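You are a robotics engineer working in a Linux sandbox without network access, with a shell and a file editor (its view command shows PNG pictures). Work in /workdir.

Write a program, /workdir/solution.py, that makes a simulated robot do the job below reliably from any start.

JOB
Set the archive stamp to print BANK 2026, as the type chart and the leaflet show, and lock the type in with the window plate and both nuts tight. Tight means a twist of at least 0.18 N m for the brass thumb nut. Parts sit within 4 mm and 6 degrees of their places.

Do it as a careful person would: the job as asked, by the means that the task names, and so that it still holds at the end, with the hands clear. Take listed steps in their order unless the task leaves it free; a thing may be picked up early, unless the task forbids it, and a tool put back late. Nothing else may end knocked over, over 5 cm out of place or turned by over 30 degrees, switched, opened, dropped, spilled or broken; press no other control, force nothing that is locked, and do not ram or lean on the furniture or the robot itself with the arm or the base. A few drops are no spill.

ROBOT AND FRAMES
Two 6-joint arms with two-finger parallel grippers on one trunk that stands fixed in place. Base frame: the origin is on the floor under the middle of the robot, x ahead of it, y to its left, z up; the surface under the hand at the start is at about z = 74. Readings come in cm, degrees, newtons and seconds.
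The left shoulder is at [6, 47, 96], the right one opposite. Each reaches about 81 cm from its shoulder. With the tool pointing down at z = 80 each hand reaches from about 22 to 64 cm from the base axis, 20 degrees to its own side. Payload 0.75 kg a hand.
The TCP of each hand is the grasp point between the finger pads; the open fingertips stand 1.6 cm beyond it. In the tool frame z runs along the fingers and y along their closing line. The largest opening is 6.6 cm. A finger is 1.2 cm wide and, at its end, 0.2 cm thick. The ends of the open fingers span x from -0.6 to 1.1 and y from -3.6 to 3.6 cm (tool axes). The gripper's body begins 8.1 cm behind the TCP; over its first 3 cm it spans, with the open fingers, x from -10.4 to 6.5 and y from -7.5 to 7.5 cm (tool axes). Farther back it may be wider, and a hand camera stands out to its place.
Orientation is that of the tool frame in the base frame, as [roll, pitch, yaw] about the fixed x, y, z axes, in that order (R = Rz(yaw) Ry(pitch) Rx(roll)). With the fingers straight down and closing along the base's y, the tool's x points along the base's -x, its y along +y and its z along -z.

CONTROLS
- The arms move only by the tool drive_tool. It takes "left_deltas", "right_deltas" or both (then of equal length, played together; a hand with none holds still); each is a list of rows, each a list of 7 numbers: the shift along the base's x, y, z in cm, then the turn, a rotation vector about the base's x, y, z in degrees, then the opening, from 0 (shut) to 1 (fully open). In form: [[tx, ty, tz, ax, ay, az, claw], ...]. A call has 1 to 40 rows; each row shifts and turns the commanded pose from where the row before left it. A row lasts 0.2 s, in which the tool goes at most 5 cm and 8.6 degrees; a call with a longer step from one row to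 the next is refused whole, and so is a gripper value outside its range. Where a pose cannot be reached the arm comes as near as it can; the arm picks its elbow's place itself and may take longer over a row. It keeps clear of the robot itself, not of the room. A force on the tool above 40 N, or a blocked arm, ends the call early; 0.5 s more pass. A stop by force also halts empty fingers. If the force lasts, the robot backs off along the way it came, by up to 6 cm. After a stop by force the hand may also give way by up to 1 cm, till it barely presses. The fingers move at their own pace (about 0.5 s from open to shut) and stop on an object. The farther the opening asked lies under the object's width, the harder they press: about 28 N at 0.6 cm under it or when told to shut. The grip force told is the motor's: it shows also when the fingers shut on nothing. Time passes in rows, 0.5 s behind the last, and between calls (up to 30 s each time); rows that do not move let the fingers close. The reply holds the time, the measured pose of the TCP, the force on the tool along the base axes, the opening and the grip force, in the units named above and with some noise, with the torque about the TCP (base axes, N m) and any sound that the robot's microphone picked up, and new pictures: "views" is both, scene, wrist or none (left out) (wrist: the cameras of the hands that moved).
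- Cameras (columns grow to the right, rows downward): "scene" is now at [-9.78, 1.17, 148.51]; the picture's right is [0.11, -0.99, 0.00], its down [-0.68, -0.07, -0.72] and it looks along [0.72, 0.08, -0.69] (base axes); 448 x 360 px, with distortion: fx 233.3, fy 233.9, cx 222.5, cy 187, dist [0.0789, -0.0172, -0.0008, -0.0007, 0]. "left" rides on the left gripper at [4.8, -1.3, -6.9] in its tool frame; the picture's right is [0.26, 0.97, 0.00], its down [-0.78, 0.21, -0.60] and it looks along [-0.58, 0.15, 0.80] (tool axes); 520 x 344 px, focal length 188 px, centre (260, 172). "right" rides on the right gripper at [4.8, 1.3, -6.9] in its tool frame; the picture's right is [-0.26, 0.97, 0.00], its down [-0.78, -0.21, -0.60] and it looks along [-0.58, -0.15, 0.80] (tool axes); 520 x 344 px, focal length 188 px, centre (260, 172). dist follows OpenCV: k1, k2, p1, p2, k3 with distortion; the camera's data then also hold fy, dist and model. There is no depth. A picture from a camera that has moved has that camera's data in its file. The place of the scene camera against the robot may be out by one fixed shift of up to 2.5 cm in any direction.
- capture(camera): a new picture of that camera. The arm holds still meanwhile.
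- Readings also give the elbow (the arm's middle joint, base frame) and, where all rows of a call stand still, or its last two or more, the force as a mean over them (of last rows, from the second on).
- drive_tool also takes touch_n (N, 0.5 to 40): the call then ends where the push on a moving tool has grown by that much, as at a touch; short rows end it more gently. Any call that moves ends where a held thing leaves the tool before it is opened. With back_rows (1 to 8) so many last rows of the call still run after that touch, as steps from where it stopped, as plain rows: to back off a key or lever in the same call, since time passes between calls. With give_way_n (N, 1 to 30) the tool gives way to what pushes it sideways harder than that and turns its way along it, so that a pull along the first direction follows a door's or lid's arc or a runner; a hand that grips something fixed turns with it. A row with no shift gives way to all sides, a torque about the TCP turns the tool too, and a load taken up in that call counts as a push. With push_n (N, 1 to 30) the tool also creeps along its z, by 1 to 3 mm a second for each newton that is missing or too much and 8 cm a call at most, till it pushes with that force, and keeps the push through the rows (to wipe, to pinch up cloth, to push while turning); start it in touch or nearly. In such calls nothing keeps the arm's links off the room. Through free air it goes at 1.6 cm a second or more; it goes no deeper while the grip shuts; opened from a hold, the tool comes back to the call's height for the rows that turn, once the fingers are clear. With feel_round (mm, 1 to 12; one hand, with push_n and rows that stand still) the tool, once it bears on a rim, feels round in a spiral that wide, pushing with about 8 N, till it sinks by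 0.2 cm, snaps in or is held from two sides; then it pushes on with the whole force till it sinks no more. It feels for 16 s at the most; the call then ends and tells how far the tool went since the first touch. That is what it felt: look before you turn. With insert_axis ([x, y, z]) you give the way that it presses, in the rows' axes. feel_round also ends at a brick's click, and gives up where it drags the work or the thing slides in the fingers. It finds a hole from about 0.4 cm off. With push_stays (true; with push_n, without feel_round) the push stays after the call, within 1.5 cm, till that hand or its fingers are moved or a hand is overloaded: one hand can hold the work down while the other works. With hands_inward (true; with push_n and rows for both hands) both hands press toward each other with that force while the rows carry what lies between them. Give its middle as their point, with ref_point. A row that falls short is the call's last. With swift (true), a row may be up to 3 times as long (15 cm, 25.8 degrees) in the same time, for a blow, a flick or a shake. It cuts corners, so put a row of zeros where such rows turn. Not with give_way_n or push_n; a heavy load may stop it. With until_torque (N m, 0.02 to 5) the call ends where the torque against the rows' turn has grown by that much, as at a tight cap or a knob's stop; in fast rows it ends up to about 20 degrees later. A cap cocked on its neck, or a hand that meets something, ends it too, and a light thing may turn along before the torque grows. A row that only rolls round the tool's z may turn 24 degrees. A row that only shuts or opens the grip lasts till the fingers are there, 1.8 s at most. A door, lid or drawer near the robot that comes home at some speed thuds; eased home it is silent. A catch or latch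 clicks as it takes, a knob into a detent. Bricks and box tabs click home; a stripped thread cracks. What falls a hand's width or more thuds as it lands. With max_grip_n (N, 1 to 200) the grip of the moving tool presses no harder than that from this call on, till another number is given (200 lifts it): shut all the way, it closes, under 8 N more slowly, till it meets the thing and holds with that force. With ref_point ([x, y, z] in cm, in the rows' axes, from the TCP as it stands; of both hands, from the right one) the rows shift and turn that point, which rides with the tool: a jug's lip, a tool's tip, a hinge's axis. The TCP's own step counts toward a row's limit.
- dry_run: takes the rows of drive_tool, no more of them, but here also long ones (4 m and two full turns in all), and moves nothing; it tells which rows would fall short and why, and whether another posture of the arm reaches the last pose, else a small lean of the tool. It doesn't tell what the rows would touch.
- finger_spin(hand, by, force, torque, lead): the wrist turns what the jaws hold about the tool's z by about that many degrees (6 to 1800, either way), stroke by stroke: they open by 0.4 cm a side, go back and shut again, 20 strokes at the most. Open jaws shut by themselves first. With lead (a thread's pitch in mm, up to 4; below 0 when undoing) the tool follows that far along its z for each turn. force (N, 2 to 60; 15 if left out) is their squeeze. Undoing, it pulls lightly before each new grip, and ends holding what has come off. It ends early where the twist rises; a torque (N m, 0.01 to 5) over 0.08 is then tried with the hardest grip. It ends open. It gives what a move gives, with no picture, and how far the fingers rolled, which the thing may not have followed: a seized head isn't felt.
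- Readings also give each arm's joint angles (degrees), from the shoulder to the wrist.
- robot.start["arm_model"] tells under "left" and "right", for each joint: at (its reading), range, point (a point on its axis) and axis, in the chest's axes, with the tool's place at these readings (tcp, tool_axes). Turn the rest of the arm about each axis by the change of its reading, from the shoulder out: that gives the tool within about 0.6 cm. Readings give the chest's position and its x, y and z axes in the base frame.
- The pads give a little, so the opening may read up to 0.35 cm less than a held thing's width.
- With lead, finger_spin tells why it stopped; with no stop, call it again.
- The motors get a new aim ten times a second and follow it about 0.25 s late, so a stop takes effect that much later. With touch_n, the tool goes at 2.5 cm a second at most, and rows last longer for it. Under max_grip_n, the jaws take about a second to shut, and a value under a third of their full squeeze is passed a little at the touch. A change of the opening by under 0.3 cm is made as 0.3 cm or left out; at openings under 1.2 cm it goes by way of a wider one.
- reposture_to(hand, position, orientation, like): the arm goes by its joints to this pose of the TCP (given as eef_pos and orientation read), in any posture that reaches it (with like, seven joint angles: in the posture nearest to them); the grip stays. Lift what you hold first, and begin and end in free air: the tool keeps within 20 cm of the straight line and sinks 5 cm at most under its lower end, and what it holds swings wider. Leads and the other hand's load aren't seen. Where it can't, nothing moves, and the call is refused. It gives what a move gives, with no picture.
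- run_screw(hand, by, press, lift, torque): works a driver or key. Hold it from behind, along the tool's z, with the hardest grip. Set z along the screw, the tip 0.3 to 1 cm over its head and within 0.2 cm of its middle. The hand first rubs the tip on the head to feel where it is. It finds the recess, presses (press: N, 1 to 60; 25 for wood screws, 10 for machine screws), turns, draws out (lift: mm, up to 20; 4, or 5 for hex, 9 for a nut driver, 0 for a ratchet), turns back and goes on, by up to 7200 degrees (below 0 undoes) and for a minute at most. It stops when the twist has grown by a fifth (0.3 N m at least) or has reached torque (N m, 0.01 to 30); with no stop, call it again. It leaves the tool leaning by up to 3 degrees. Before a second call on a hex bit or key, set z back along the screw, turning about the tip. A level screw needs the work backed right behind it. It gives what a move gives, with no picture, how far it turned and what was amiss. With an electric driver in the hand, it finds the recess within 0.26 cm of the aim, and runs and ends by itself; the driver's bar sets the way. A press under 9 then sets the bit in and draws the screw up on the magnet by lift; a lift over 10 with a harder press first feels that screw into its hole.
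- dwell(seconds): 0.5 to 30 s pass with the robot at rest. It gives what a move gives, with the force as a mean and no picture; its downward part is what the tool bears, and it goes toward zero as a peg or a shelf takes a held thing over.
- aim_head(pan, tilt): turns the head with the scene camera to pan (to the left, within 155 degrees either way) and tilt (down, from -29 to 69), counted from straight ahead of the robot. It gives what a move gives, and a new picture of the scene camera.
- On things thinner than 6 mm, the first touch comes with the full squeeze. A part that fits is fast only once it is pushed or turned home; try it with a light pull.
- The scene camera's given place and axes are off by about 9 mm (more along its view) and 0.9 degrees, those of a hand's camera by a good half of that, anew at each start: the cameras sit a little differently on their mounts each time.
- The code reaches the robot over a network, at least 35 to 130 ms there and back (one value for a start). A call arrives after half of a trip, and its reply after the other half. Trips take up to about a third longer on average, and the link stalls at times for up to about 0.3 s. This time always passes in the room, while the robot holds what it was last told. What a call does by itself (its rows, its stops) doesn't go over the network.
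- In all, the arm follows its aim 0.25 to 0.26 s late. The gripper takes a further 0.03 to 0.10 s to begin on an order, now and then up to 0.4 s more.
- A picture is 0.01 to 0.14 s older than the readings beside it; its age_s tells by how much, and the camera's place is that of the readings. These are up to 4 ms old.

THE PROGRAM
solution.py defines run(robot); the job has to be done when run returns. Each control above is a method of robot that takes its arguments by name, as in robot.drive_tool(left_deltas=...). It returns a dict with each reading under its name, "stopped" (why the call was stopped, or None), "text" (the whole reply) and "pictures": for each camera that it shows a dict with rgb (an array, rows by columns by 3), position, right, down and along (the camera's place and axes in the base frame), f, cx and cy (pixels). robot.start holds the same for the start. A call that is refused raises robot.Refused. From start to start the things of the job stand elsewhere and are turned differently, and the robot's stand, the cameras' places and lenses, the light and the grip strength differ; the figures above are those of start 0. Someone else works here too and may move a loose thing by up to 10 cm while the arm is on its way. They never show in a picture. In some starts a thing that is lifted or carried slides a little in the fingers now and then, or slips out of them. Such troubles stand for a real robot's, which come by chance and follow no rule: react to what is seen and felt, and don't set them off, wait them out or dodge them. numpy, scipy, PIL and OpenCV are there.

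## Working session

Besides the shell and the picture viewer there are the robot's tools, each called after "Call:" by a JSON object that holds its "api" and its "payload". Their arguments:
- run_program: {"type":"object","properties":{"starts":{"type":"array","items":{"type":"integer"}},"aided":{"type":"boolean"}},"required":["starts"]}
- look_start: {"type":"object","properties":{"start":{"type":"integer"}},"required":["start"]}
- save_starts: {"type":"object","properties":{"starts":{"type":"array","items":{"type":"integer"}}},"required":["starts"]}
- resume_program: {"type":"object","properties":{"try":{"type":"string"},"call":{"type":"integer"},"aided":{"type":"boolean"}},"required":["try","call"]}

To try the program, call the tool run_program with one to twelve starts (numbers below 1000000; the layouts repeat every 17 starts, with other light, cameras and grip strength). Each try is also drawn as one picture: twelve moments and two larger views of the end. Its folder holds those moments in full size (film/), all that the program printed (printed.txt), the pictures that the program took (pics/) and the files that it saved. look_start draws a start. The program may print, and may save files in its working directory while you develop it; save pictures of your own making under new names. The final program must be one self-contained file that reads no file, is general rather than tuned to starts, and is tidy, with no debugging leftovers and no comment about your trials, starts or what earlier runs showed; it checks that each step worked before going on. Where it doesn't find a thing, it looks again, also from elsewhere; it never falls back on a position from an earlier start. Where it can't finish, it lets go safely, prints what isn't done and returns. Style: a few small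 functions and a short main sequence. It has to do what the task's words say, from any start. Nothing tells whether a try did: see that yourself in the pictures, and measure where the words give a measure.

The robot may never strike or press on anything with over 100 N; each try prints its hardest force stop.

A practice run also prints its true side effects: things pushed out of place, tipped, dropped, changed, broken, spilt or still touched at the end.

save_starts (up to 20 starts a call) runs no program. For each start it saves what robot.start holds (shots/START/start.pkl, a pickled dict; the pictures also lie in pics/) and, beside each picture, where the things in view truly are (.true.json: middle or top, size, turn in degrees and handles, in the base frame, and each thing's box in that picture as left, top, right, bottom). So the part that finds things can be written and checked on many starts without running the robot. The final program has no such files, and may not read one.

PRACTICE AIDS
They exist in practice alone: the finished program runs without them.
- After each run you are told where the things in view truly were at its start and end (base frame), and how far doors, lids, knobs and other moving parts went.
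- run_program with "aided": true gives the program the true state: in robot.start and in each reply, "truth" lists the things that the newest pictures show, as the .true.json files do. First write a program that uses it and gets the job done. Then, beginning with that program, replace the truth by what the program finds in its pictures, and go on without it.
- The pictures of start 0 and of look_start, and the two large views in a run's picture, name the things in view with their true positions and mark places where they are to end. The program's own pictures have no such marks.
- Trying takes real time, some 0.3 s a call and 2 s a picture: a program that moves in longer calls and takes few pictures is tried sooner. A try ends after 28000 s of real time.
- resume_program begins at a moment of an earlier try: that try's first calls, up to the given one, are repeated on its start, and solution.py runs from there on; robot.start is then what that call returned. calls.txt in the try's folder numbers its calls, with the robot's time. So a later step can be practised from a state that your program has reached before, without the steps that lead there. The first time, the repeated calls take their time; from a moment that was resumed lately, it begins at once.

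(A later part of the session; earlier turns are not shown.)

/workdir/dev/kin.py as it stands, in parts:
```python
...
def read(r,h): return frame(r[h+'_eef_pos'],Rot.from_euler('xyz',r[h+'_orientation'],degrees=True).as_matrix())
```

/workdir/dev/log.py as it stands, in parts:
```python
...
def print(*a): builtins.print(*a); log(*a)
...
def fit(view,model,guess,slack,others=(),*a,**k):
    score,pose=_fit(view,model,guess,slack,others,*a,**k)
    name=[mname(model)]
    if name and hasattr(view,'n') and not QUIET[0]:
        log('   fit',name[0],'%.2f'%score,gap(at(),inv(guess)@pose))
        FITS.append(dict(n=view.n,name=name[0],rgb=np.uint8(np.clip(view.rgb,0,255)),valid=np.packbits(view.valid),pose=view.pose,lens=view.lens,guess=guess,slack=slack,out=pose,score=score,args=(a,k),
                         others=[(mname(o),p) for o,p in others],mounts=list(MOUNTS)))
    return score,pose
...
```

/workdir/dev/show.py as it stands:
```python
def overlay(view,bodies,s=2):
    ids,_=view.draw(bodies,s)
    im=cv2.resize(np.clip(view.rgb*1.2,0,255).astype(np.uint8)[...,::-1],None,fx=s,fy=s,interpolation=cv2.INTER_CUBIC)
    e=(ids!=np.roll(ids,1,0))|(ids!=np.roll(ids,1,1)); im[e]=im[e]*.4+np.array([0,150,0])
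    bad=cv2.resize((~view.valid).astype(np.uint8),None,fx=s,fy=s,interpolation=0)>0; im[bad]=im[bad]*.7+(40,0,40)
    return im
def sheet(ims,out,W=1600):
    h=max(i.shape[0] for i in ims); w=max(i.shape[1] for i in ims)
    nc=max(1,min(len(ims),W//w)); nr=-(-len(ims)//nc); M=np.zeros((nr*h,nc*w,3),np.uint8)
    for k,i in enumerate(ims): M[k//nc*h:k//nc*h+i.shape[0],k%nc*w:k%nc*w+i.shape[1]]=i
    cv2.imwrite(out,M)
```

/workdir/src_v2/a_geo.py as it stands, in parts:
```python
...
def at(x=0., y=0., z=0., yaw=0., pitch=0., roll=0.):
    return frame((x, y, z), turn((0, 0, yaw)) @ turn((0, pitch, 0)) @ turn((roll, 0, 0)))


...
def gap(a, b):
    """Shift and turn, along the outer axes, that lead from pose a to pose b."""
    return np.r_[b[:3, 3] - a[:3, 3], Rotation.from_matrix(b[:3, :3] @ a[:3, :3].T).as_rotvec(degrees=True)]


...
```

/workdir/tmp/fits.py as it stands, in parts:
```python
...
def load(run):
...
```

```bash
cd /workdir && cat dev/log.py dev/r1.py dev/r2.py tmp/sub.py; ls runs | tail -30; cat tmp/fb.py tmp/fz.py tmp/fits.py
```

```text
# ======== DEV ========
import pickle, time, os, builtins, traceback
np.set_printoptions(precision=2,suppress=True,linewidth=250,formatter={'float':'{:.2f}'.format})
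exec(open('/workdir/dev/show.py').read()) if False else None
LOG=open('dev.txt','w'); FITS=[]; NPIC=[0]; CALLS=[0]; TRUTH={}; QUIET=[0]
def log(*a): builtins.print(f'[{CALLS[0]}]',*a,file=LOG,flush=True)
def print(*a): builtins.print(*a); log(*a)
class Spy:
    def __init__(s,r): s._r=r; s.start=r.start; s.Refused=r.Refused
    def __getattr__(s,n):
        f=getattr(s._r,n)
        def g(**k):
            r=f(**k); CALLS[0]+=1
            if r.get('truth'): TRUTH['now']=r['truth']
            if r.get('stopped') or 'sound' in r['text']: log(n,'STOPPED',r.get('stopped'),r['text'].split('head pan')[-1][18:300].replace('\n',' | '))
            return r
        return g
def wrap(cls,name,after):
    f=getattr(cls,name)
    def g(s,*a,**k):
        r=f(s,*a,**k); after(s,r,*a,**k); return r
    setattr(cls,name,g)
wrap(Arm,'glide',lambda s,r,*g,**k: log(' ',s.side[0],'to',g[-1][:3,3],'off',-gap(s.pose,g[-1]),'w',s.width,'sag',s.sag,'fr',s.friction))
wrap(Arm,'align',lambda s,r,*a: log('   error',s.side[0],s.error))
wrap(Arm,'grip',lambda s,r,o: log('   grip',o,s.width))
wrap(Arm,'roll',lambda s,r,to,*a,**k: log('   roll',to,k,'->',r,'%.1f'%s.twist,'Tz',s.reply[s.side+'_torque'][2],'w',s.width,s.pose[:3,3]))
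def _looked(s,v):
    NPIC[0]+=1; v.n=CALLS[0]
wrap(Arm,'look',_looked)
MOUNTS=[]
wrap(Bench,'mount',lambda s,r,n,p: MOUNTS.append((n,p)))
def mname(o): return ([n for n,m in MODELS.items() if m is o]+['block'])[0]
_fit=fit
def fit(view,model,guess,slack,others=(),*a,**k):
    score,pose=_fit(view,model,guess,slack,others,*a,**k)
    name=[mname(model)]
    if name and hasattr(view,'n') and not QUIET[0]:
        log('   fit',name[0],'%.2f'%score,gap(at(),inv(guess)@pose))
        FITS.append(dict(n=view.n,name=name[0],rgb=np.uint8(np.clip(view.rgb,0,255)),valid=np.packbits(view.valid),pose=view.pose,lens=view.lens,guess=guess,slack=slack,out=pose,score=score,args=(a,k),
                         others=[(mname(o),p) for o,p in others],mounts=list(MOUNTS)))
    return score,pose
_recognise=recognise
def recognise(*a,**k):
    QUIET[0]+=1; t=_recognise(*a,**k); QUIET[0]-=1
    log('   recognise',t.name,'%.2f'%t.score,t.pose[:3,3],'%.0f'%heading(t.pose)); return t
_find_things=find_things
def find_things(views):
    pickle.dump([(np.uint8(np.clip(v.rgb,0,255)),v.valid,v.pose,v.lens) for v in views],open(f'survey{CALLS[0]}.pkl','wb'))
    return _find_things(views)
def checkpoint(bench,tag):
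    arms={a.side:{k:v for k,v in vars(a).items() if k not in ('robot','load','reply')} for a in (bench.left,bench.right)}
    pack=lambda L:[(t.name,t.pose,t.score) for t in L]
    pickle.dump(dict(arms=arms,load={a.side:pack([a.load] if a.load else []) for a in (bench.left,bench.right)},block=pack([bench.block]),mounted=MOUNTS,loose=pack(bench.loose),calls=CALLS[0],surveys=bench.surveys),open(f'state_{tag}.pkl','wb'))
    log('CHECKPOINT',tag)
def restore(robot,blob):
    d=pickle.loads(blob); b=Bench.__new__(Bench); un=lambda L:[Thing(*t) for t in L]
    for side,v in d['arms'].items():
        a=Arm.__new__(Arm); vars(a).update(v); a.robot=robot; a.load=(un(d['load'][side])+[None])[0]; setattr(b,side,a)
    b.arms=b.left,b.right; b.block=un(d['block'])[0]; b.mounted=[]; [b.mount(*m) for m in d['mounted']]; b.loose=un(d['loose']); b.surveys=d['surveys']; CALLS[0]=d['calls']
    return b
def finish():
    pickle.dump(FITS,open('fits.pkl','wb')); print('cpu %.0f s, pictures'%time.process_time(),NPIC[0])
_attempt=attempt
NAMES=['0',*'123456789','p','n','m']
def attempt(bench,step,*a):
    r=_attempt(bench,step,*a)
    if r:
        if step is Bench.survey: print(' '.join('%s:%.2f'%(t.name,t.score) for t in bench.loose))
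        checkpoint(bench,NAMES[len(bench.mounted)])
    return r
_run=run
def run(robot):
    try: _run(Spy(robot))
    except Exception: print(traceback.format_exc())
    finish()
NAMES=['0',*'123456789','p','n','m']
def run(robot):
    robot=Spy(robot)
    try:
        bench=restore(robot,BLOB)
        for a in bench.arms: a.note(robot.start)
        steps=[*((set_type,name) for name in ROW),(set_plate,),(set_nut,bench.right,-1),(set_nut,bench.left,1)]
        for step in steps[len(bench.mounted):]:
            if not attempt(bench,*step): print('GAVE UP'); break
            checkpoint(bench,NAMES[len(bench.mounted)])
        clear_hands(bench)
    except Exception: print(traceback.format_exc())
    finish()
def sub(path, old, new, count=1):
    s=open(path).read(); assert old in s, (path, old); open(path,'w').write(s.replace(old,new,count))
027_start1
028_start1
029_start1
030_start1
031_start1
032_start1
033_start1
034_start1
035_start1
036_start1
037_start1
038_start1
039_start1
040_start10
041_start11
041_start3
041_start4
041_start5
041_start7
041_start8
042_start12
042_start14
042_start15
042_start16
042_start20
042_start21
042_start22
042_start23
042_start24
042_start7
exec(open('tmp/fits.py').read().split('if __name__')[0])
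# RUN:n,n  -> raw picture and overlay of the block fit + load
ims=[]
for a in sys.argv[1:]:
    run,ns=a.split(':'); F=load(run)
    for n in ns.split(','):
        fs=[f for f in F if f['n']==int(n)]; b=fs[0]; v=b['view']
        raw=cv2.resize(np.clip(v.rgb*1.2,0,255).astype(np.uint8)[...,::-1],None,fx=2,fy=2,interpolation=cv2.INTER_CUBIC)
        ims+= [raw[:520,120:920],overlay(v,[(b['model'],b['out'])]+b['oth'],2)[:520,120:920]]
sheet(ims,'tmp/a.png')
exec(open('tmp/fits.py').read().split('if __name__')[0])
# RUN:n,n -> zoom on the last fitted thing: raw and overlay
ims=[]
for a in sys.argv[1:]:
    run,ns=a.split(':'); F=load(run)
    for n in ns.split(','):
        fs=[f for f in F if f['n']==int(n) and f['name']!='block']; b=max(fs,key=lambda f:f['score']); v=b['view']
        c=v.pixel(apply(b['out'],(0,0,1))); u0,v0=np.clip(c-50,0,(420,244)).astype(int)
        raw=cv2.resize(np.clip(v.rgb*1.4,0,255).astype(np.uint8)[...,::-1],None,fx=4,fy=4,interpolation=cv2.INTER_CUBIC)
        s=np.s_[v0*4:v0*4+400,u0*4:u0*4+400]
        r=raw[s].copy(); cv2.putText(r,f'{run[4:]}:{n} {b["name"]} {b["score"]:.2f}',(4,16),0,.55,(0,255,255),1)
        ims+= [r,overlay(v,[(b['model'],b['out'])],4)[s]]
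sheet(ims,'tmp/a.png')
exec(open('/workdir/tmp/lib.py').read())
BM={}
def load(run):
    F=pickle.load(open(f'runs/{run}/fits.pkl','rb'))
    for f in F:
        f['view']=View(np.float32(f['rgb']),np.unpackbits(f['valid'])[:344*520].reshape(344,520)>0,f['pose'],f['lens'])
        key=tuple((n,p.tobytes()) for n,p in f.get('mounts',[]))
        if key not in BM: BM[key]=Model(block_faces()+sum([placed(MODELS[n].faces,p) for n,p in f.get('mounts',[])],[]))
        get=lambda n: BM[key] if n=='block' else MODELS[n]
        f['model']=get(f['name']); f['oth']=[(get(n),p) for n,p in f['others']]
    return F
if __name__=='__main__' and len(sys.argv)>2:
    F=load(sys.argv[1]); ims=[]
    for n in sys.argv[2:]:
        f=[f for f in F if f['n']==int(n)][-1]
        ims.append(overlay(f['view'],[(f['model'],f['out'])]+f['oth'],2)[:480,120:920])
    sheet(ims,'tmp/a.png')
```

```bash
cd /workdir && for s in 3 8; do echo == $s; cat runs/041_start$s/printed.txt | head -70; done
```

```text
== 3
plate:0.49 N:0.81 2:0.83 5:0.78 0:0.79 spacer:0.69 6:0.83 nut:0.91 A:0.84 K:0.88 X:0.85 2:0.84 nut:0.93
Trouble: B was not found.
Trouble: the stamp block is not in sight.
  above 1.56
Trouble: B does not go into the channel.
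Trouble: the stamp block is not in sight.
Trouble: the stamp block is not in sight.
Not done: setting B, setting A, setting N, setting K, setting spacer, setting 2, setting 0, setting 2, setting 6, the plate, the right nut, the left nut.
cpu 17 s, pictures 52
== 8
plate:0.52 N:0.80 2:0.82 5:0.81 B:0.82 spacer:0.77 0:0.86 A:0.85 6:0.86 K:0.81 nut:0.88 2:0.79 X:0.84 nut:0.93
Trouble: the stamp block is not in sight.
  above -0.41
SET B 0.93 [-0.02 -0.01 0.03 0.08 2.33 0.26]
  above 0.10
SET A 0.91 [-0.04 0.05 0.07 0.15 0.47 0.29]
  above 0.09
SET N 0.92 [-0.05 -0.10 -0.09 -0.75 1.27 -0.04]
  above 0.11
SET K 0.90 [-0.07 0.11 -0.05 -1.38 1.70 -0.08]
Trouble: the stamp block is not in sight.
  above -0.16
SET spacer 0.75 [-0.30 0.09 0.26 -1.33 9.41 -3.33]
Trouble: the fingers missed spacer.
Trouble: spacer was not found.
Trouble: spacer was not found.
Trouble: spacer is no longer where it was.
Not done: setting spacer, setting 2, setting 0, setting 2, setting 6, the plate, the right nut, the left nut.
cpu 39 s, pictures 114
```

```bash
cd /workdir && cat tmp/lib.py; ls runs/*/fits.pkl | tr '\n' ' '; grep -n "fit block" runs/041_start3/dev.txt; grep -n "fit block" runs/041_start8/dev.txt
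```

```text
import sys,pickle,time,os
for f in sorted(os.listdir('/workdir/src')):
    exec(compile(open('/workdir/src/'+f).read(),f,'exec'))
np.set_printoptions(precision=2,suppress=True,linewidth=200)
exec(open('/workdir/dev/show.py').read())
runs/008_start1/fits.pkl runs/008_start2/fits.pkl runs/009_start1/fits.pkl runs/009_start2/fits.pkl runs/009_start6/fits.pkl runs/009_start9/fits.pkl runs/010_start1/fits.pkl runs/011_start1/fits.pkl runs/012_start1/fits.pkl runs/013_start1/fits.pkl runs/014_start1/fits.pkl runs/015_start1/fits.pkl runs/016_start1/fits.pkl runs/017_start1/fits.pkl runs/018_start1/fits.pkl runs/019_start1/fits.pkl runs/019_start2/fits.pkl runs/019_start6/fits.pkl runs/019_start9/fits.pkl runs/020_start1/fits.pkl runs/020_start10/fits.pkl runs/020_start6/fits.pkl runs/020_start9/fits.pkl runs/021_start1/fits.pkl runs/022_start1/fits.pkl runs/022_start10/fits.pkl runs/022_start6/fits.pkl runs/022_start9/fits.pkl runs/023_start10/fits.pkl runs/024_start10/fits.pkl runs/025_start10/fits.pkl runs/026_start10/fits.pkl runs/027_start1/fits.pkl runs/028_start1/fits.pkl runs/029_start1/fits.pkl runs/030_start1/fits.pkl runs/031_start1/fits.pkl runs/032_start1/fits.pkl runs/033_start1/fits.pkl runs/034_start1/fits.pkl runs/035_start1/fits.pkl runs/036_start1/fits.pkl runs/037_start1/fits.pkl runs/038_start1/fits.pkl runs/039_start1/fits.pkl runs/040_start10/fits.pkl runs/041_start11/fits.pkl runs/041_start3/fits.pkl runs/041_start4/fits.pkl runs/041_start5/fits.pkl runs/041_start7/fits.pkl runs/041_start8/fits.pkl 86:[46]    fit block 0.74 [0.17 -0.21 0.14 2.21 -2.73 -0.01]
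174:[99]    fit block 0.77 [0.59 -0.54 0.10 -0.01 -0.91 0.02]
181:[104]    fit block 0.10 [-0.09 -0.06 0.19 0.02 0.24 -0.08]
186:[108]    fit block 0.76 [0.11 0.02 0.02 -0.13 -0.88 0.07]
190:[110]    fit block 0.51 [0.36 -0.17 -1.01 0.10 0.02 -0.81]
204:[120]    fit block 0.74 [-0.30 0.12 0.91 -0.09 -0.48 0.50]
209:[123]    fit block 0.27 [0.27 -0.08 -0.18 0.09 0.08 -0.54]
214:[127]    fit block 0.76 [0.01 0.02 0.01 0.18 -0.47 -0.00]
218:[129]    fit block 0.36 [0.20 -0.01 -0.02 0.06 0.06 -0.59]
92:[46]    fit block 0.71 [-0.22 0.12 0.57 -1.74 1.32 0.92]
107:[55]    fit block 0.80 [-0.52 0.20 -0.12 -0.04 -0.11 0.06]
111:[57]    fit block 0.45 [-0.09 0.05 0.53 -0.19 0.13 0.81]
116:[61]    fit block 0.81 [-0.04 0.08 -0.03 0.07 -0.05 0.11]
120:[63]    fit block 0.45 [-0.06 0.07 0.59 -0.18 0.05 0.63]
133:[74]    fit block 0.59 [0.27 -0.18 -0.40 -0.17 -0.16 -0.64]
154:[83]    fit block 0.84 [-0.28 0.11 -0.22 -0.43 0.22 0.28]
159:[86]    fit block 0.74 [0.19 0.04 -0.04 -0.63 -0.61 0.41]
171:[96]    fit block 0.68 [0.10 -0.15 0.16 0.24 0.25 -0.51]
193:[106]    fit block 0.81 [-0.16 0.11 -0.07 -0.52 1.02 0.36]
198:[109]    fit block 0.77 [0.26 0.05 -0.01 -0.36 -0.20 0.19]
210:[119]    fit block 0.67 [0.07 -0.03 0.39 1.28 -0.26 -0.41]
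249:[144]    fit block 0.86 [-0.22 -0.10 -0.24 -0.44 -0.32 0.01]
253:[146]    fit block 0.77 [0.29 0.08 0.03 -0.55 -0.98 0.44]
265:[156]    fit block 0.71 [0.06 0.03 0.37 1.31 -0.42 -0.34]
286:[165]    fit block 0.76 [-0.29 0.29 -0.06 -0.30 0.82 0.14]
290:[167]    fit block 0.42 [0.09 -0.26 0.29 -0.14 -0.06 0.72]
295:[171]    fit block 0.75 [0.01 -0.03 0.04 -0.27 0.18 0.01]
299:[173]    fit block 0.72 [0.36 -0.26 -0.27 -0.41 -0.47 0.41]
311:[183]    fit block 0.75 [0.02 -0.14 0.23 0.56 -0.01 -0.36]
```

```bash
cd /workdir && cat > tmp/e1.py <<'EOF'
exec(open('tmp/fits.py').read().split('if __name__')[0])
import glob
runs=[r for r in sorted(glob.glob('runs/0[12][0-9]_*/fits.pkl')+glob.glob('runs/041*/fits.pkl')) if int(r[5:8])>=19]
half=int(sys.argv[1])
rows=[]
for r in runs[half::2]:
    run=r.split('/')[1]
    try: F=load(run)
    except Exception as e: print(run,e); continue
    for f in F:
        if f['name']=='block' and f['slack'][1]==.1 and f['oth']:
            v,m,g,o=f['view'],f['model'],f['guess'],f['oth']
            res={}
            S=(.4,.1,.4,.3,.3,1)
            res['cur']=fit(v,m,g,S,o,(2,1))
            res['421']=fit(v,m,g,S,o,(4,2,1))
            res['8421']=fit(v,m,g,S,o,(8,4,2,1))
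            S2=(.4,.1,.15,.3,.3,.5)
            res['t421']=fit(v,m,g,S2,o,(4,2,1))
            res['t8421']=fit(v,m,g,S2,o,(8,4,2,1))
            res['ms']=max([fit(v,m,g,S2,o,(2,1),start=g@at(x)) for x in (-.4,0,.4)],key=lambda t:t[0])
            best=max(res.values(),key=lambda t:t[0])
            rows.append((run,f['n'],{k:(s,gap(at(),inv(g)@p)) for k,(s,p) in res.items()}))
            print(run,f['n'],len(f['mounts']),' '.join('%s %.2f'%(k,s) for k,(s,p) in res.items()),gap(at(),inv(g)@best[1]),flush=True)
pickle.dump(rows,open(f'tmp/e1_{half}.pkl','wb'))
EOF
(python tmp/e1.py 0 > tmp/e1_0.txt 2>&1 & python tmp/e1.py 1 > tmp/e1_1.txt 2>&1; wait); cat tmp/e1_0.txt tmp/e1_1.txt | awk '{m=0; for(i=5;i<=15;i+=2) if($i>m) m=$i; mn=1; for(i=5;i<=15;i+=2) if($i<mn) mn=$i; if (m-mn>.04) print}'; cat tmp/e1_?.txt | wc -l
```

```text
041_start11 151 2 cur 0.72 421 0.61 8421 0.60 t421 0.58 t8421 0.58 ms 0.72 [ 0.06 -0.04 -0.17 -0.51 -0.85  0.05]
041_start11 190 3 cur 0.78 421 0.78 8421 0.78 t421 0.76 t8421 0.72 ms 0.78 [ 0.04 -0.1  -0.24 -0.21 -0.02  0.14]
041_start11 406 9 cur 0.67 421 0.76 8421 0.76 t421 0.76 t8421 0.76 ms 0.68 [ 0.03  0.25  0.15 -0.37  0.21 -0.14]
041_start7 57 0 cur 0.52 421 0.69 8421 0.70 t421 0.69 t8421 0.70 ms 0.69 [-0.19  0.02 -0.    0.23 -0.31 -0.02]
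041_start3 104 0 cur 0.51 421 0.39 8421 0.62 t421 0.62 t8421 0.62 ms 0.62 [-0.23 -0.05  0.01 -0.23 -0.48 -0.41]
041_start3 110 0 cur 0.45 421 0.43 8421 0.43 t421 0.38 t8421 0.38 ms 0.63 [-0.24 -0.09 -0.02 -0.05 -0.31 -0.59]
041_start3 123 0 cur 0.29 421 0.61 8421 0.60 t421 0.60 t8421 0.60 ms 0.60 [-0.24 -0.04 -0.02  0.17 -0.37 -0.44]
041_start3 129 0 cur 0.37 421 0.42 8421 0.56 t421 0.56 t8421 0.56 ms 0.56 [-0.31 -0.01 -0.06 -0.05 -0.15 -0.52]
041_start5 57 0 cur 0.75 421 0.74 8421 0.71 t421 0.47 t8421 0.44 ms 0.75 [ 0.02 -0.05 -0.05  0.17 -0.38 -0.17]
041_start5 96 1 cur 0.75 421 0.74 8421 0.72 t421 0.73 t8421 0.53 ms 0.74 [-0.02 -0.03 -0.04 -0.01 -0.39 -0.21]
041_start5 153 3 cur 0.74 421 0.56 8421 0.56 t421 0.74 t8421 0.69 ms 0.74 [ 0.02  0.01 -0.07 -0.07 -0.45 -0.01]
041_start5 174 4 cur 0.74 421 0.56 8421 0.54 t421 0.57 t8421 0.53 ms 0.74 [-0.01 -0.02 -0.08 -0.11 -0.42 -0.15]
041_start8 57 0 cur 0.46 421 0.76 8421 0.76 t421 0.76 t8421 0.76 ms 0.76 [ 0.19 -0.02 -0.04 -0.2   0.08  0.65]
041_start8 63 0 cur 0.46 421 0.75 8421 0.75 t421 0.75 t8421 0.75 ms 0.74 [ 0.21 -0.07 -0.   -0.22  0.1   0.49]
041_start8 86 1 cur 0.73 421 0.71 8421 0.71 t421 0.66 t8421 0.66 ms 0.73 [ 0.19  0.04 -0.04 -0.62 -0.6   0.41]
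041_start8 167 4 cur 0.43 421 0.75 8421 0.75 t421 0.75 t8421 0.75 ms 0.56 [ 0.35 -0.25 -0.24 -0.59 -0.52  0.41]
041_start8 173 4 cur 0.73 421 0.67 8421 0.67 t421 0.63 t8421 0.63 ms 0.73 [ 0.35 -0.26 -0.25 -0.46 -0.65  0.34]
47
```

```bash
cd /workdir && python tmp/fb.py 041_start3:99,104 041_start8:167
```

```text
(no output)
```

View /workdir/tmp/a.png

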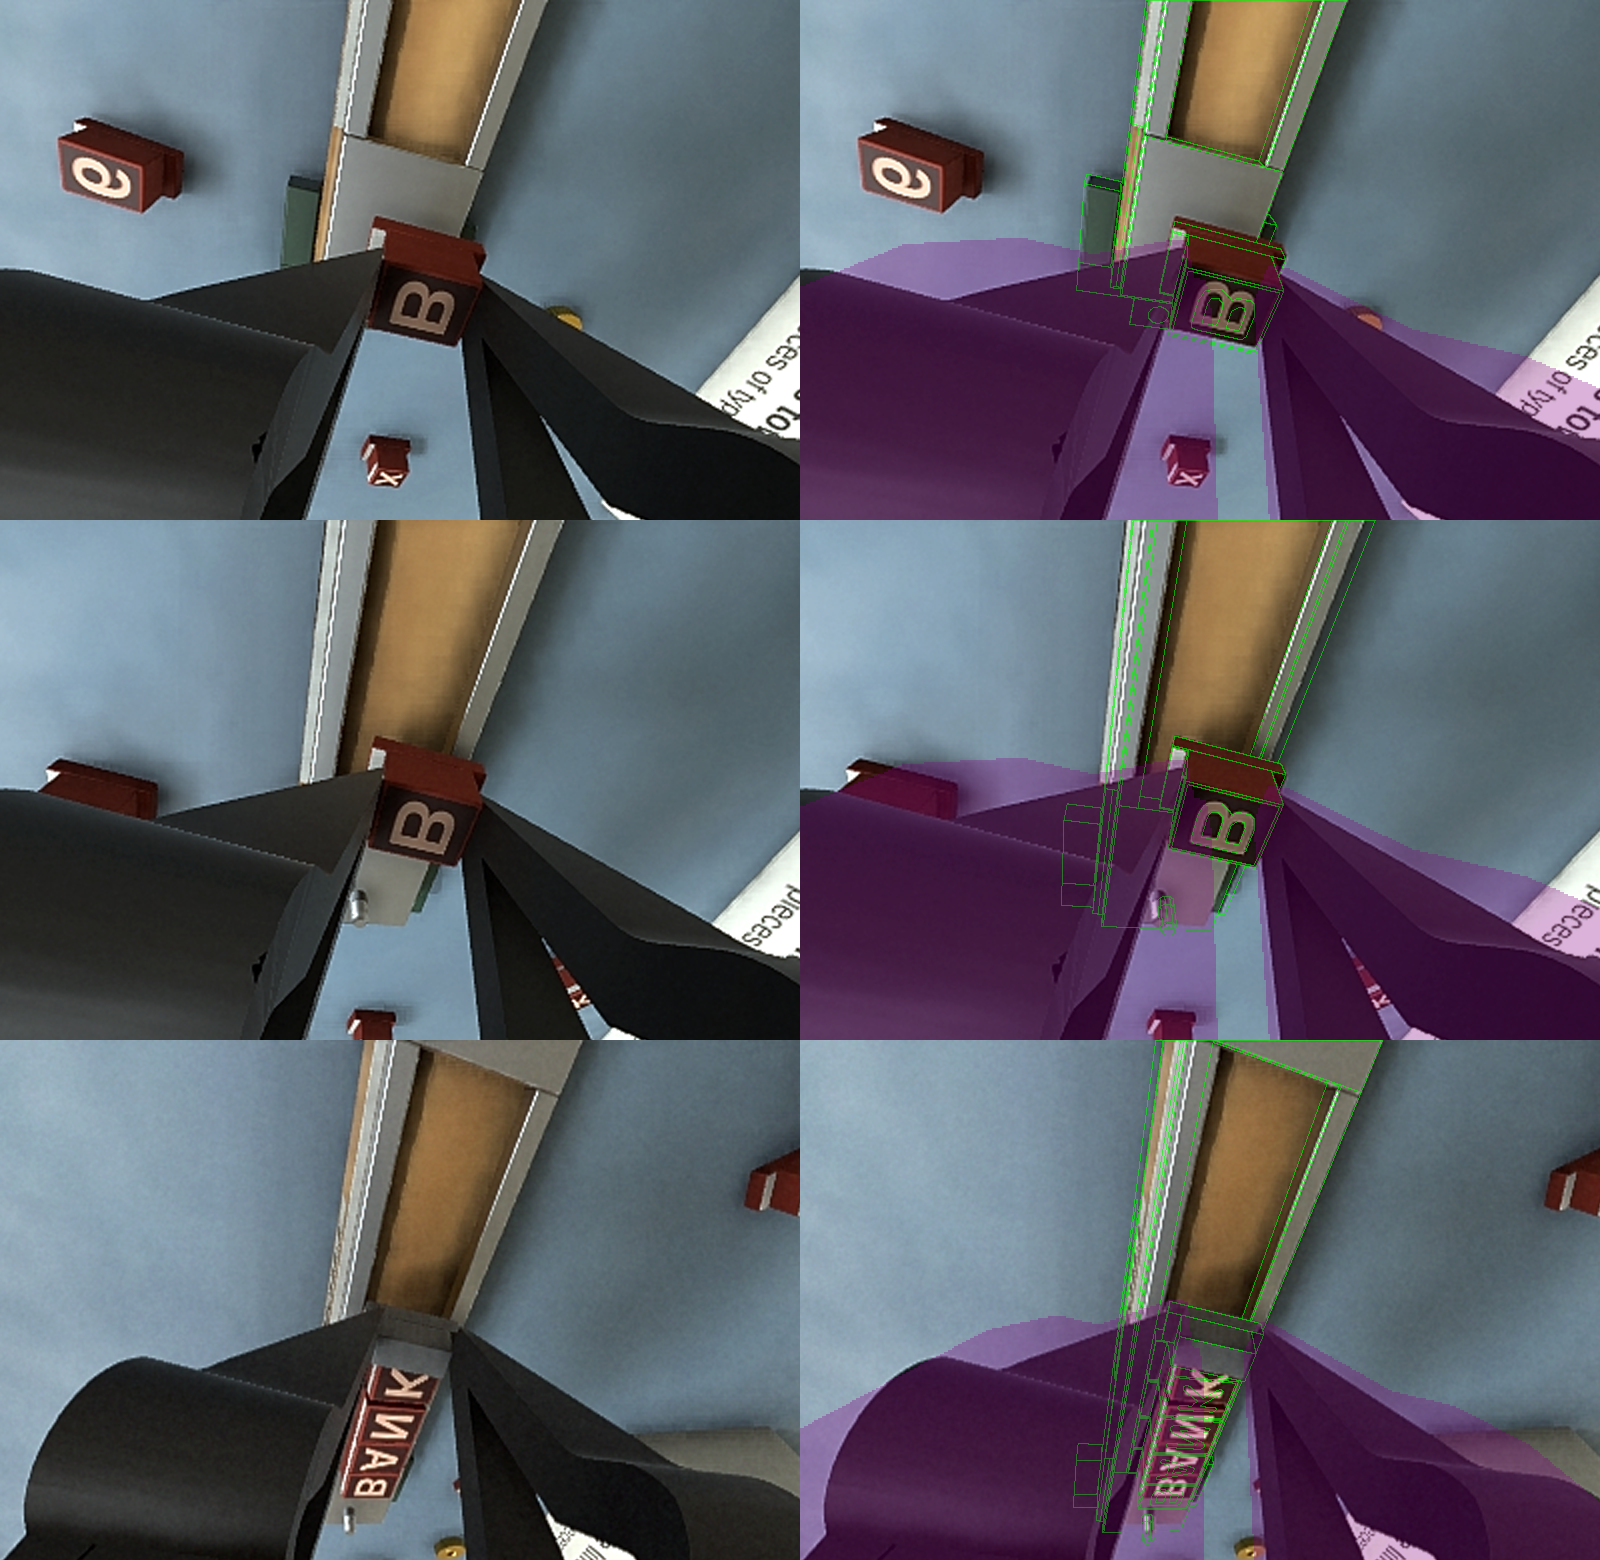

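```bash
cd /workdir && awk '/CHECKPOINT 3/{f=1} f' runs/041_start4/dev.txt | cut -c1-150 | head -70
```

```text
[140] CHECKPOINT 3
[141]   l to [32.00 47.00 91.00] off [0.24 0.06 0.86 0.06 -0.79 -0.01] w 3.51 sag [-0.03 -0.96 -1.34 -0.08 0.65 0.18] fr [0.10 1.15 0.52 0.18 0.28 0.3
[142]   r to [41.16 -12.55 84.40] off [-0.16 -0.05 -0.50 -0.42 0.31 -0.24] w 3.81 sag [0.22 -0.76 -0.47 -0.07 0.17 0.69] fr [0.11 1.16 0.36 0.11 0.21 
[143]    recognise K 0.86 [40.44 -12.86 73.80] -3
[143]    fit K 0.95 [-0.00 -0.05 0.00 -0.52 -0.02 0.24]
[143]    error r [0.16 -0.50 -0.12 2.75 0.83 0.04]
[144]   r to [40.44 -12.81 80.40] off [0.02 -0.03 -0.08 -0.38 0.29 -0.35] w 3.81 sag [0.13 -1.15 -0.61 -0.01 0.29 0.35] fr [0.11 1.15 0.35 0.12 0.21 0
[145]    fit K 0.93 [0.01 0.02 0.05 0.40 0.64 0.47]
[145]    error r [0.09 -0.45 -0.17 2.33 0.21 0.05]
[146]   r to [40.45 -12.79 76.90] off [-0.13 0.09 -0.02 0.12 0.09 -0.03] w 3.81 sag [0.14 -1.31 -0.39 0.01 0.02 0.20] fr [0.11 1.11 0.40 0.11 0.27 0.4
[147]   r to [40.45 -12.79 76.90] off [-0.00 0.02 -0.05 -0.18 0.09 0.07] w 3.81 sag [0.08 -1.29 -0.45 -0.07 0.07 0.17] fr [0.12 1.12 0.39 0.11 0.26 0.
[148]    grip 0 2.1
[149]   r to [40.54 -12.80 80.36] off [-0.06 -0.01 -0.30 -0.19 0.21 0.00] w 2.1 sag [0.06 -1.38 -0.34 -0.04 -0.05 0.17] fr [0.13 1.10 0.37 0.10 0.24 0
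[150]   r to [33.00 1.09 78.36] off [0.01 0.00 0.09 0.01 -0.06 -0.54] w 2.1 sag [0.04 -1.55 -0.30 -0.05 -0.03 0.15] fr [0.13 1.14 0.36 0.10 0.24 0.40]
[151]    fit K 0.90 [-0.01 -0.01 -0.15 -0.70 0.04 -0.13]
[152]   r to [33.01 1.07 76.51] off [-0.01 -0.02 0.14 -0.09 -0.26 0.33] w 2.1 sag [0.04 -1.49 -0.29 -0.02 -0.09 -0.30] fr [0.13 1.14 0.36 0.10 0.24 0.
[153]   r to [33.01 1.07 76.01] off [0.05 0.05 0.61 0.01 -0.33 -0.18] w 2.1 sag [0.04 -1.49 -0.29 -0.02 -0.09 -0.30] fr [0.13 1.14 0.36 0.10 0.24 0.38
[155]    grip 3.9000000000000004 3.9
[156]   r to [33.02 1.07 80.62] off [-0.12 -0.08 -0.46 -0.30 0.08 0.40] w 3.9 sag [0.04 -1.49 -0.29 -0.02 -0.09 -0.30] fr [0.13 1.14 0.36 0.10 0.24 0.
[157]   r to [32.00 -47.00 91.00] off [0.12 -0.05 0.57 0.14 -1.22 0.60] w 3.9 sag [-0.00 -1.63 -0.41 0.02 0.05 -0.17] fr [0.13 1.17 0.39 0.10 0.27 0.3
[158]   l to [33.05 0.97 84.40] off [-0.26 0.07 -1.05 0.58 0.70 -0.30] w 3.81 sag [-0.09 -0.22 -0.62 -0.14 -0.15 0.13] fr [0.09 1.13 0.54 0.18 0.25 0.
[159]    recognise A 0.06 [32.05 2.57 73.75] 175
[159] Trouble: K is no longer where it was.
[160]    grip 5.21 5.22
[161]    grip 5.3 5.31
[162]   l to [32.00 47.00 91.00] off [0.15 0.18 0.52 0.18 -0.99 -0.41] w 5.22 sag [-0.02 -1.00 -0.85 0.11 0.17 -0.14] fr [0.09 1.10 0.53 0.17 0.24 0.3
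[163]   r to [24.00 -0.00 89.50] off [-0.04 -0.16 -0.54 -0.57 -0.05 -0.86] w 5.31 sag [0.15 -0.83 -0.37 -0.07 0.03 0.54] fr [0.12 1.14 0.39 0.10 0.27 
[165]   r to [33.00 -0.00 89.50] off [-0.10 0.02 -0.13 -0.07 0.19 0.36] w 5.31 sag [0.09 -1.11 -0.76 0.13 0.27 -0.25] fr [0.12 1.13 0.41 0.11 0.28 0.3
[167]   r to [41.05 -1.32 89.54] off [0.00 0.06 -0.11 -0.03 -0.08 0.15] w 5.31 sag [0.05 -1.19 -0.81 0.02 0.28 -0.01] fr [0.12 1.13 0.41 0.11 0.28 0.2
[169]   r to [48.26 -2.99 89.32] off [-0.05 0.01 -0.03 -0.21 0.20 -0.01] w 5.31 sag [0.03 -1.26 -0.77 0.06 0.33 0.03] fr [0.13 1.11 0.40 0.10 0.27 0.2
[171]   r to [54.66 -4.83 88.48] off [-0.07 -0.14 -0.61 -0.54 0.62 0.14] w 5.31 sag [-0.01 -1.47 -0.40 0.06 -0.08 -0.01] fr [0.13 1.10 0.39 0.10 0.29 
[173]   r to [57.85 -20.16 89.58] off [0.12 0.14 0.35 0.16 -0.67 0.02] w 5.31 sag [0.06 -1.91 -0.31 -0.04 -0.39 0.20] fr [0.13 1.12 0.39 0.10 0.30 0.2
[175]   r to [51.00 -19.00 89.50] off [0.01 -0.07 -0.21 0.13 0.32 -0.24] w 5.31 sag [-0.05 -1.71 -0.20 0.12 -0.17 0.11] fr [0.13 1.12 0.39 0.10 0.31 0
[177]   r to [42.00 -19.00 89.50] off [0.09 0.07 0.25 0.33 -0.18 -0.26] w 5.31 sag [0.09 -1.85 -0.26 -0.10 -0.11 0.08] fr [0.13 1.13 0.38 0.10 0.31 0.
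[179]   r to [33.00 -19.00 89.50] off [-0.00 -0.05 0.27 0.33 -0.50 0.13] w 5.31 sag [0.14 -1.70 -0.11 -0.22 -0.14 -0.03] fr [0.14 1.12 0.39 0.10 0.31 
[181]   r to [24.00 -19.00 89.50] off [0.09 0.11 0.19 0.43 -0.20 0.24] w 5.31 sag [0.13 -1.19 -0.40 -0.09 0.11 0.01] fr [0.14 1.11 0.38 0.10 0.30 0.28
[183]   r to [32.00 -47.00 91.00] off [-0.14 0.03 -0.01 -0.17 0.41 -0.04] w 5.31 sag [0.18 -1.00 -0.31 -0.13 0.20 0.28] fr [0.14 1.10 0.38 0.10 0.30 0
[184]   l to [24.00 44.00 89.50] off [0.12 0.02 0.22 -0.06 -0.69 0.59] w 5.22 sag [-0.22 -0.28 -0.68 -0.05 0.08 -0.61] fr [0.08 1.07 0.53 0.17 0.23 0.
[186]   l to [33.00 44.00 89.50] off [-0.10 -0.15 -0.37 0.08 0.71 -0.42] w 5.22 sag [-0.26 0.17 -0.63 -0.09 0.13 -0.16] fr [0.08 1.05 0.53 0.17 0.23 0
[188]   l to [42.00 44.00 89.50] off [-0.05 -0.00 -0.31 -0.15 0.41 0.18] w 5.22 sag [-0.00 -0.41 -0.67 -0.09 0.18 -0.24] fr [0.09 1.03 0.53 0.17 0.23 
[190]   l to [51.00 44.00 89.50] off [-0.10 0.09 -0.25 0.16 0.31 0.08] w 5.22 sag [-0.07 -0.76 -0.72 0.07 0.26 -0.23] fr [0.09 1.02 0.54 0.16 0.24 0.3
[192]   l to [60.00 44.00 89.50] off [-0.17 -0.03 -0.25 -0.04 0.21 0.08] w 5.22 sag [-0.11 -0.90 -0.90 -0.05 0.33 -0.16] fr [0.09 1.01 0.54 0.16 0.24 
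[194]   l to [57.81 22.09 89.59] off [0.04 -0.09 -0.03 -0.11 -0.15 0.22] w 5.22 sag [-0.09 -0.71 -1.65 -0.01 0.73 -0.08] fr [0.09 1.02 0.57 0.16 0.25 
[196]   l to [51.00 21.00 89.50] off [0.01 0.12 -0.30 0.46 0.61 0.08] w 5.22 sag [-0.04 -0.74 -1.65 -0.02 0.91 0.15] fr [0.09 1.02 0.57 0.16 0.26 0.32
[198]   l to [42.00 21.00 89.50] off [0.08 -0.01 0.33 -0.25 0.01 0.18] w 5.22 sag [-0.10 -1.27 -1.18 -0.10 0.36 0.16] fr [0.09 1.04 0.59 0.16 0.23 0.3
[200]   l to [33.00 21.00 89.50] off [-0.02 -0.11 0.31 -0.24 -0.49 0.08] w 5.22 sag [-0.21 -1.14 -0.87 0.06 0.01 0.15] fr [0.10 1.03 0.60 0.15 0.25 0.
[202]   l to [24.00 21.00 89.50] off [-0.01 -0.07 0.23 -0.23 -0.19 -0.12] w 5.22 sag [-0.03 -0.76 -0.89 -0.06 0.07 0.46] fr [0.09 1.02 0.60 0.16 0.25 
[203]    recognise spacer 0.23 [15.18 61.41 73.89] -91
[203]    recognise spacer 0.00 [12.18 63.57 74.00] -90
[203]    recognise spacer 0.15 [68.22 53.40 73.93] 6
[203]    recognise spacer 0.12 [68.56 53.75 73.94] -7
[203]    recognise spacer 0.09 [20.08 46.70 73.82] -45
[203]    recognise spacer 0.16 [20.10 44.83 73.88] -91
[203]    recognise spacer 0.08 [14.02 38.92 73.94] -61
[203]    recognise spacer 0.00 [11.43 40.57 74.00] -90
[203]    recognise spacer 0.33 [65.25 37.67 74.00] -85
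[203]    recognise spacer 0.30 [64.26 37.56 73.98] -72
[203]    recognise 5 0.81 [42.04 35.47 74.00] 5
[203]    recognise 5 0.78 [41.74 36.00 73.12] 4
[203]    recognise 2 0.81 [50.62 35.17 73.82] 31
[203]    recognise 2 0.85 [50.28 35.69 73.04] 30
[203]    recognise spacer 0.23 [15.52 33.52 73.88] -91
[203]    recognise spacer 0.00 [12.68 36.07 74.00] -90
[203]    recognise spacer 0.08 [19.70 24.07 73.83] 45
[203]    recognise spacer 0.00 [16.68 24.07 74.00] -90
[203]    recognise 0 0.83 [51.93 20.77 73.77] -1
[203]    recognise 0 0.82 [51.77 20.92 73.66] 1
[203]    recognise spacer 0.64 [28.98 20.36 74.18] -31
[203]    recognise spacer 0.74 [28.81 20.73 73.91] -31
[203]    recognise spacer 0.09 [20.33 17.31 73.94] -91
```

```bash
cd /workdir && awk '/CHECKPOINT 9/{f=1} f' runs/041_start11/dev.txt | cut -c1-150 | head -70
```

```text
[367] CHECKPOINT 9
[368]   l to [56.92 36.39 84.10] off [0.18 0.27 0.13 0.03 -0.26 -0.04] w 6.18 sag [0.32 -0.99 -1.18 -0.44 0.38 0.57] fr [0.12 1.13 0.41 0.16 0.27 0.23
[369]    fit plate 0.68 [0.38 0.10 0.11 0.89 -1.94 1.31]
[369]    error l [0.42 0.51 -0.44 -2.36 3.66 0.79]
[370]   l to [57.25 36.46 80.10] off [0.08 -0.07 0.11 -0.15 0.35 0.02] w 6.18 sag [0.08 -0.97 -1.02 -0.50 0.40 0.31] fr [0.11 1.13 0.42 0.16 0.27 0.23
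[371]    fit plate 0.79 [0.09 -0.05 -0.18 -0.82 2.04 -0.19]
[371]    error l [0.24 0.45 -0.22 -1.73 1.55 0.75]
[372]   l to [57.35 36.40 76.60] off [-0.32 -0.01 -0.35 0.06 0.18 0.03] w 6.18 sag [0.05 -1.17 -0.42 -0.28 -0.24 0.17] fr [0.11 1.12 0.44 0.17 0.29 0.
[373]   l to [57.35 36.40 76.60] off [0.01 -0.03 -0.13 -0.15 0.10 -0.06] w 6.18 sag [0.10 -1.14 -0.83 -0.29 0.05 0.25] fr [0.12 1.13 0.35 0.17 0.23 0.
[374]    grip 0 4.51
[375]   l to [57.39 36.43 79.98] off [-0.16 0.02 -0.17 0.02 0.20 -0.00] w 4.51 sag [0.09 -1.23 -0.78 -0.20 0.06 0.16] fr [0.12 1.11 0.34 0.15 0.23 0.2
[376]   l to [45.87 12.76 83.67] off [-0.07 -0.04 0.01 0.32 0.28 -0.20] w 4.51 sag [0.09 -1.23 -0.95 -0.19 0.14 0.16] fr [0.12 1.11 0.38 0.15 0.25 0.2
[377]    fit block 0.93 [0.14 0.06 -0.21 -0.04 -0.10 0.15]
[377]    error l [0.12 0.38 -0.01 -1.69 1.65 0.60]
[377]    fit plate 0.81 [-0.00 0.05 0.06 -0.04 0.23 -0.35]
[378]   l to [45.85 12.71 81.32] off [0.01 -0.15 0.03 -0.21 -0.29 -0.06] w 4.51 sag [0.18 -1.46 -0.52 -0.27 -0.40 0.17] fr [0.11 1.10 0.39 0.15 0.27 0
[379]   l to [45.85 12.71 81.32] off [-0.02 -0.02 -0.05 -0.11 -0.09 0.14] w 4.51 sag [0.24 -1.42 -0.55 -0.27 -0.24 0.19] fr [0.11 1.11 0.39 0.16 0.23 
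[380]    fit block 0.83 [0.02 -0.00 0.04 -0.06 -0.34 -0.08]
[380]    error l [0.15 0.38 -0.05 -1.63 1.99 0.68]
[380]    fit plate 0.80 [0.00 0.03 0.01 -0.05 -0.13 0.01]
[381]   l to [45.85 12.68 80.21] off [0.12 -0.04 0.33 -0.19 -0.19 0.05] w 4.51 sag [0.25 -1.38 -0.66 -0.25 -0.10 0.23] fr [0.11 1.12 0.38 0.15 0.26 0.
[382]   l to [45.80 11.83 80.21] off [0.33 0.30 0.36 0.01 -0.38 0.15] w 4.51 sag [0.25 -1.38 -0.66 -0.25 -0.10 0.23] fr [0.11 1.12 0.38 0.15 0.26 0.20
[382]   plate [0.30 -0.55 1.38 9.00 -1.50] [0.67 -0.25 1.76 -1.57 8.60 0.26]
[383]   l to [45.78 12.20 80.08] off [0.33 -0.06 0.49 -0.66 -0.58 0.35] w 4.51 sag [0.25 -1.38 -0.66 -0.25 -0.10 0.23] fr [0.11 1.12 0.38 0.15 0.26 0.
[384]   l to [45.18 12.20 80.08] off [0.47 0.03 0.48 -0.36 -0.77 0.34] w 4.51 sag [0.25 -1.38 -0.66 -0.25 -0.10 0.23] fr [0.11 1.12 0.38 0.15 0.26 0.2
[385]   l to [45.02 12.30 80.16] off [0.30 -0.03 0.67 -0.82 -0.59 0.15] w 4.51 sag [0.25 -1.38 -0.66 -0.25 -0.10 0.23] fr [0.11 1.12 0.38 0.15 0.26 0.
[385]   plate [-0.30 -0.05 1.28] [0.02 -0.10 1.98 -0.82 -0.59 0.15]
[386]   l to [45.22 12.40 80.26] off [0.12 -0.14 0.56 -0.42 -0.68 0.13] w 4.51 sag [0.25 -1.38 -0.66 -0.25 -0.10 0.23] fr [0.11 1.12 0.38 0.15 0.26 0.
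[387]   l to [45.27 12.40 79.88] off [0.15 -0.17 0.96 -0.82 -0.58 0.25] w 4.51 sag [0.25 -1.38 -0.66 -0.25 -0.10 0.23] fr [0.11 1.12 0.38 0.15 0.26 0.
[387]   plate [-0.05 0.05 1.00] [0.12 -0.14 1.99 -0.82 -0.58 0.25]
[389] drive_tool STOPPED stopped in row 16 (left hand): the held thing left the tool; the commanded pose is now the measured one 4] | stopped in row 1
[390] Trouble: stopped in row 16 (left hand): the held thing left the tool; the commanded pose is now the measured one.
[391]   l to [45.35 12.47 83.30] off [0.07 -0.03 -0.23 0.21 0.01 0.19] w 2.55 sag [0.25 -1.38 -0.66 -0.25 -0.10 0.23] fr [0.11 1.12 0.38 0.15 0.26 0.2
[392]    grip 5.279999999999999 5.28
[393]   l to [45.85 12.68 83.61] off [0.22 0.04 0.02 -0.40 -0.09 -0.05] w 2.54 sag [0.26 -1.58 -0.51 -0.32 -0.13 0.36] fr [0.11 1.16 0.35 0.15 0.26 0.
[394]    fit block 0.77 [0.03 0.18 0.13 0.06 -0.37 0.35]
[394]    error l [0.19 0.21 -0.19 -1.69 2.37 0.34]
[394]    fit plate 0.14 [-0.12 -0.08 0.35 2.54 -0.21 -0.19]
[394] Trouble: plate is not in the fingers as it should be.
[395]    grip 6.6 6.58
[396]   l to [45.85 12.68 83.61] off [0.08 0.20 0.02 -0.14 -0.10 0.10] w 2.54 sag [0.04 -1.63 -0.37 -0.14 0.02 0.03] fr [0.10 1.16 0.35 0.15 0.25 0.21
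[397]    fit block 0.77 [-0.01 -0.04 -0.01 -0.11 -0.13 0.01]
[397]    error l [0.23 0.23 -0.18 -1.58 2.50 0.33]
[397]    fit plate 0.41 [-0.16 -0.29 0.23 1.68 -0.08 -0.20]
[397] Trouble: plate is not in the fingers as it should be.
[398]    grip 6.6 6.58
[399]   l to [45.85 12.68 83.61] off [0.05 -0.00 -0.07 0.07 -0.17 -0.10] w 2.54 sag [-0.07 -1.48 -0.62 -0.12 0.20 -0.05] fr [0.13 1.19 0.30 0.15 0.21 
[400]    fit block 0.79 [0.03 0.01 0.01 0.01 -0.09 0.00]
[400]    error l [0.21 0.23 -0.19 -1.59 2.59 0.33]
[400]    fit plate 0.42 [-0.16 -0.17 0.17 1.55 -0.04 -0.22]
[400] Trouble: plate is not in the fingers as it should be.
[401]    grip 6.6 6.58
[402]   l to [45.85 12.68 83.61] off [0.01 -0.15 0.12 -0.04 0.12 0.19] w 2.54 sag [-0.05 -1.52 -0.61 -0.20 0.26 -0.07] fr [0.12 1.18 0.30 0.14 0.20 0.
[403]    fit block 0.80 [-0.01 0.04 0.01 0.10 -0.09 -0.01]
[403]    error l [0.24 0.21 -0.21 -1.69 2.68 0.34]
[403]    fit plate 0.48 [-0.16 -0.07 0.20 1.93 -0.09 0.12]
[404]   l to [45.97 12.78 81.01] off [-0.05 -0.17 0.05 -0.02 0.41 -0.11] w 2.54 sag [-0.02 -1.60 -0.35 -0.14 0.05 0.05] fr [0.12 1.17 0.36 0.13 0.24 0
[405]   l to [45.97 12.78 81.01] off [-0.06 0.01 -0.19 0.08 0.21 -0.21] w 2.54 sag [0.01 -1.77 -0.00 -0.02 -0.27 0.02] fr [0.12 1.13 0.44 0.10 0.32 0.
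[406]    fit block 0.68 [0.03 -0.04 -0.06 0.12 0.35 -0.18]
[406]    error l [0.16 0.26 -0.15 -1.81 2.32 0.51]
[406]    fit plate 0.22 [-0.12 0.44 0.16 3.72 -0.03 0.62]
[406] Trouble: plate is not in the fingers as it should be.
[406] Trouble: there is no room for plate.
[407]    grip 6.6 6.54
[408]   l to [32.01 47.00 91.00] off [0.00 0.01 0.56 -0.11 -1.48 0.20] w 6.54 sag [0.02 -1.87 0.02 -0.00 -0.29 -0.07] fr [0.12 1.15 0.44 0.11 0.32 0.2
[409]    grip 6.6 6.58
[409] Not done: the plate, the right nut, the left nut.
[409] cpu 38 s, pictures 111
```

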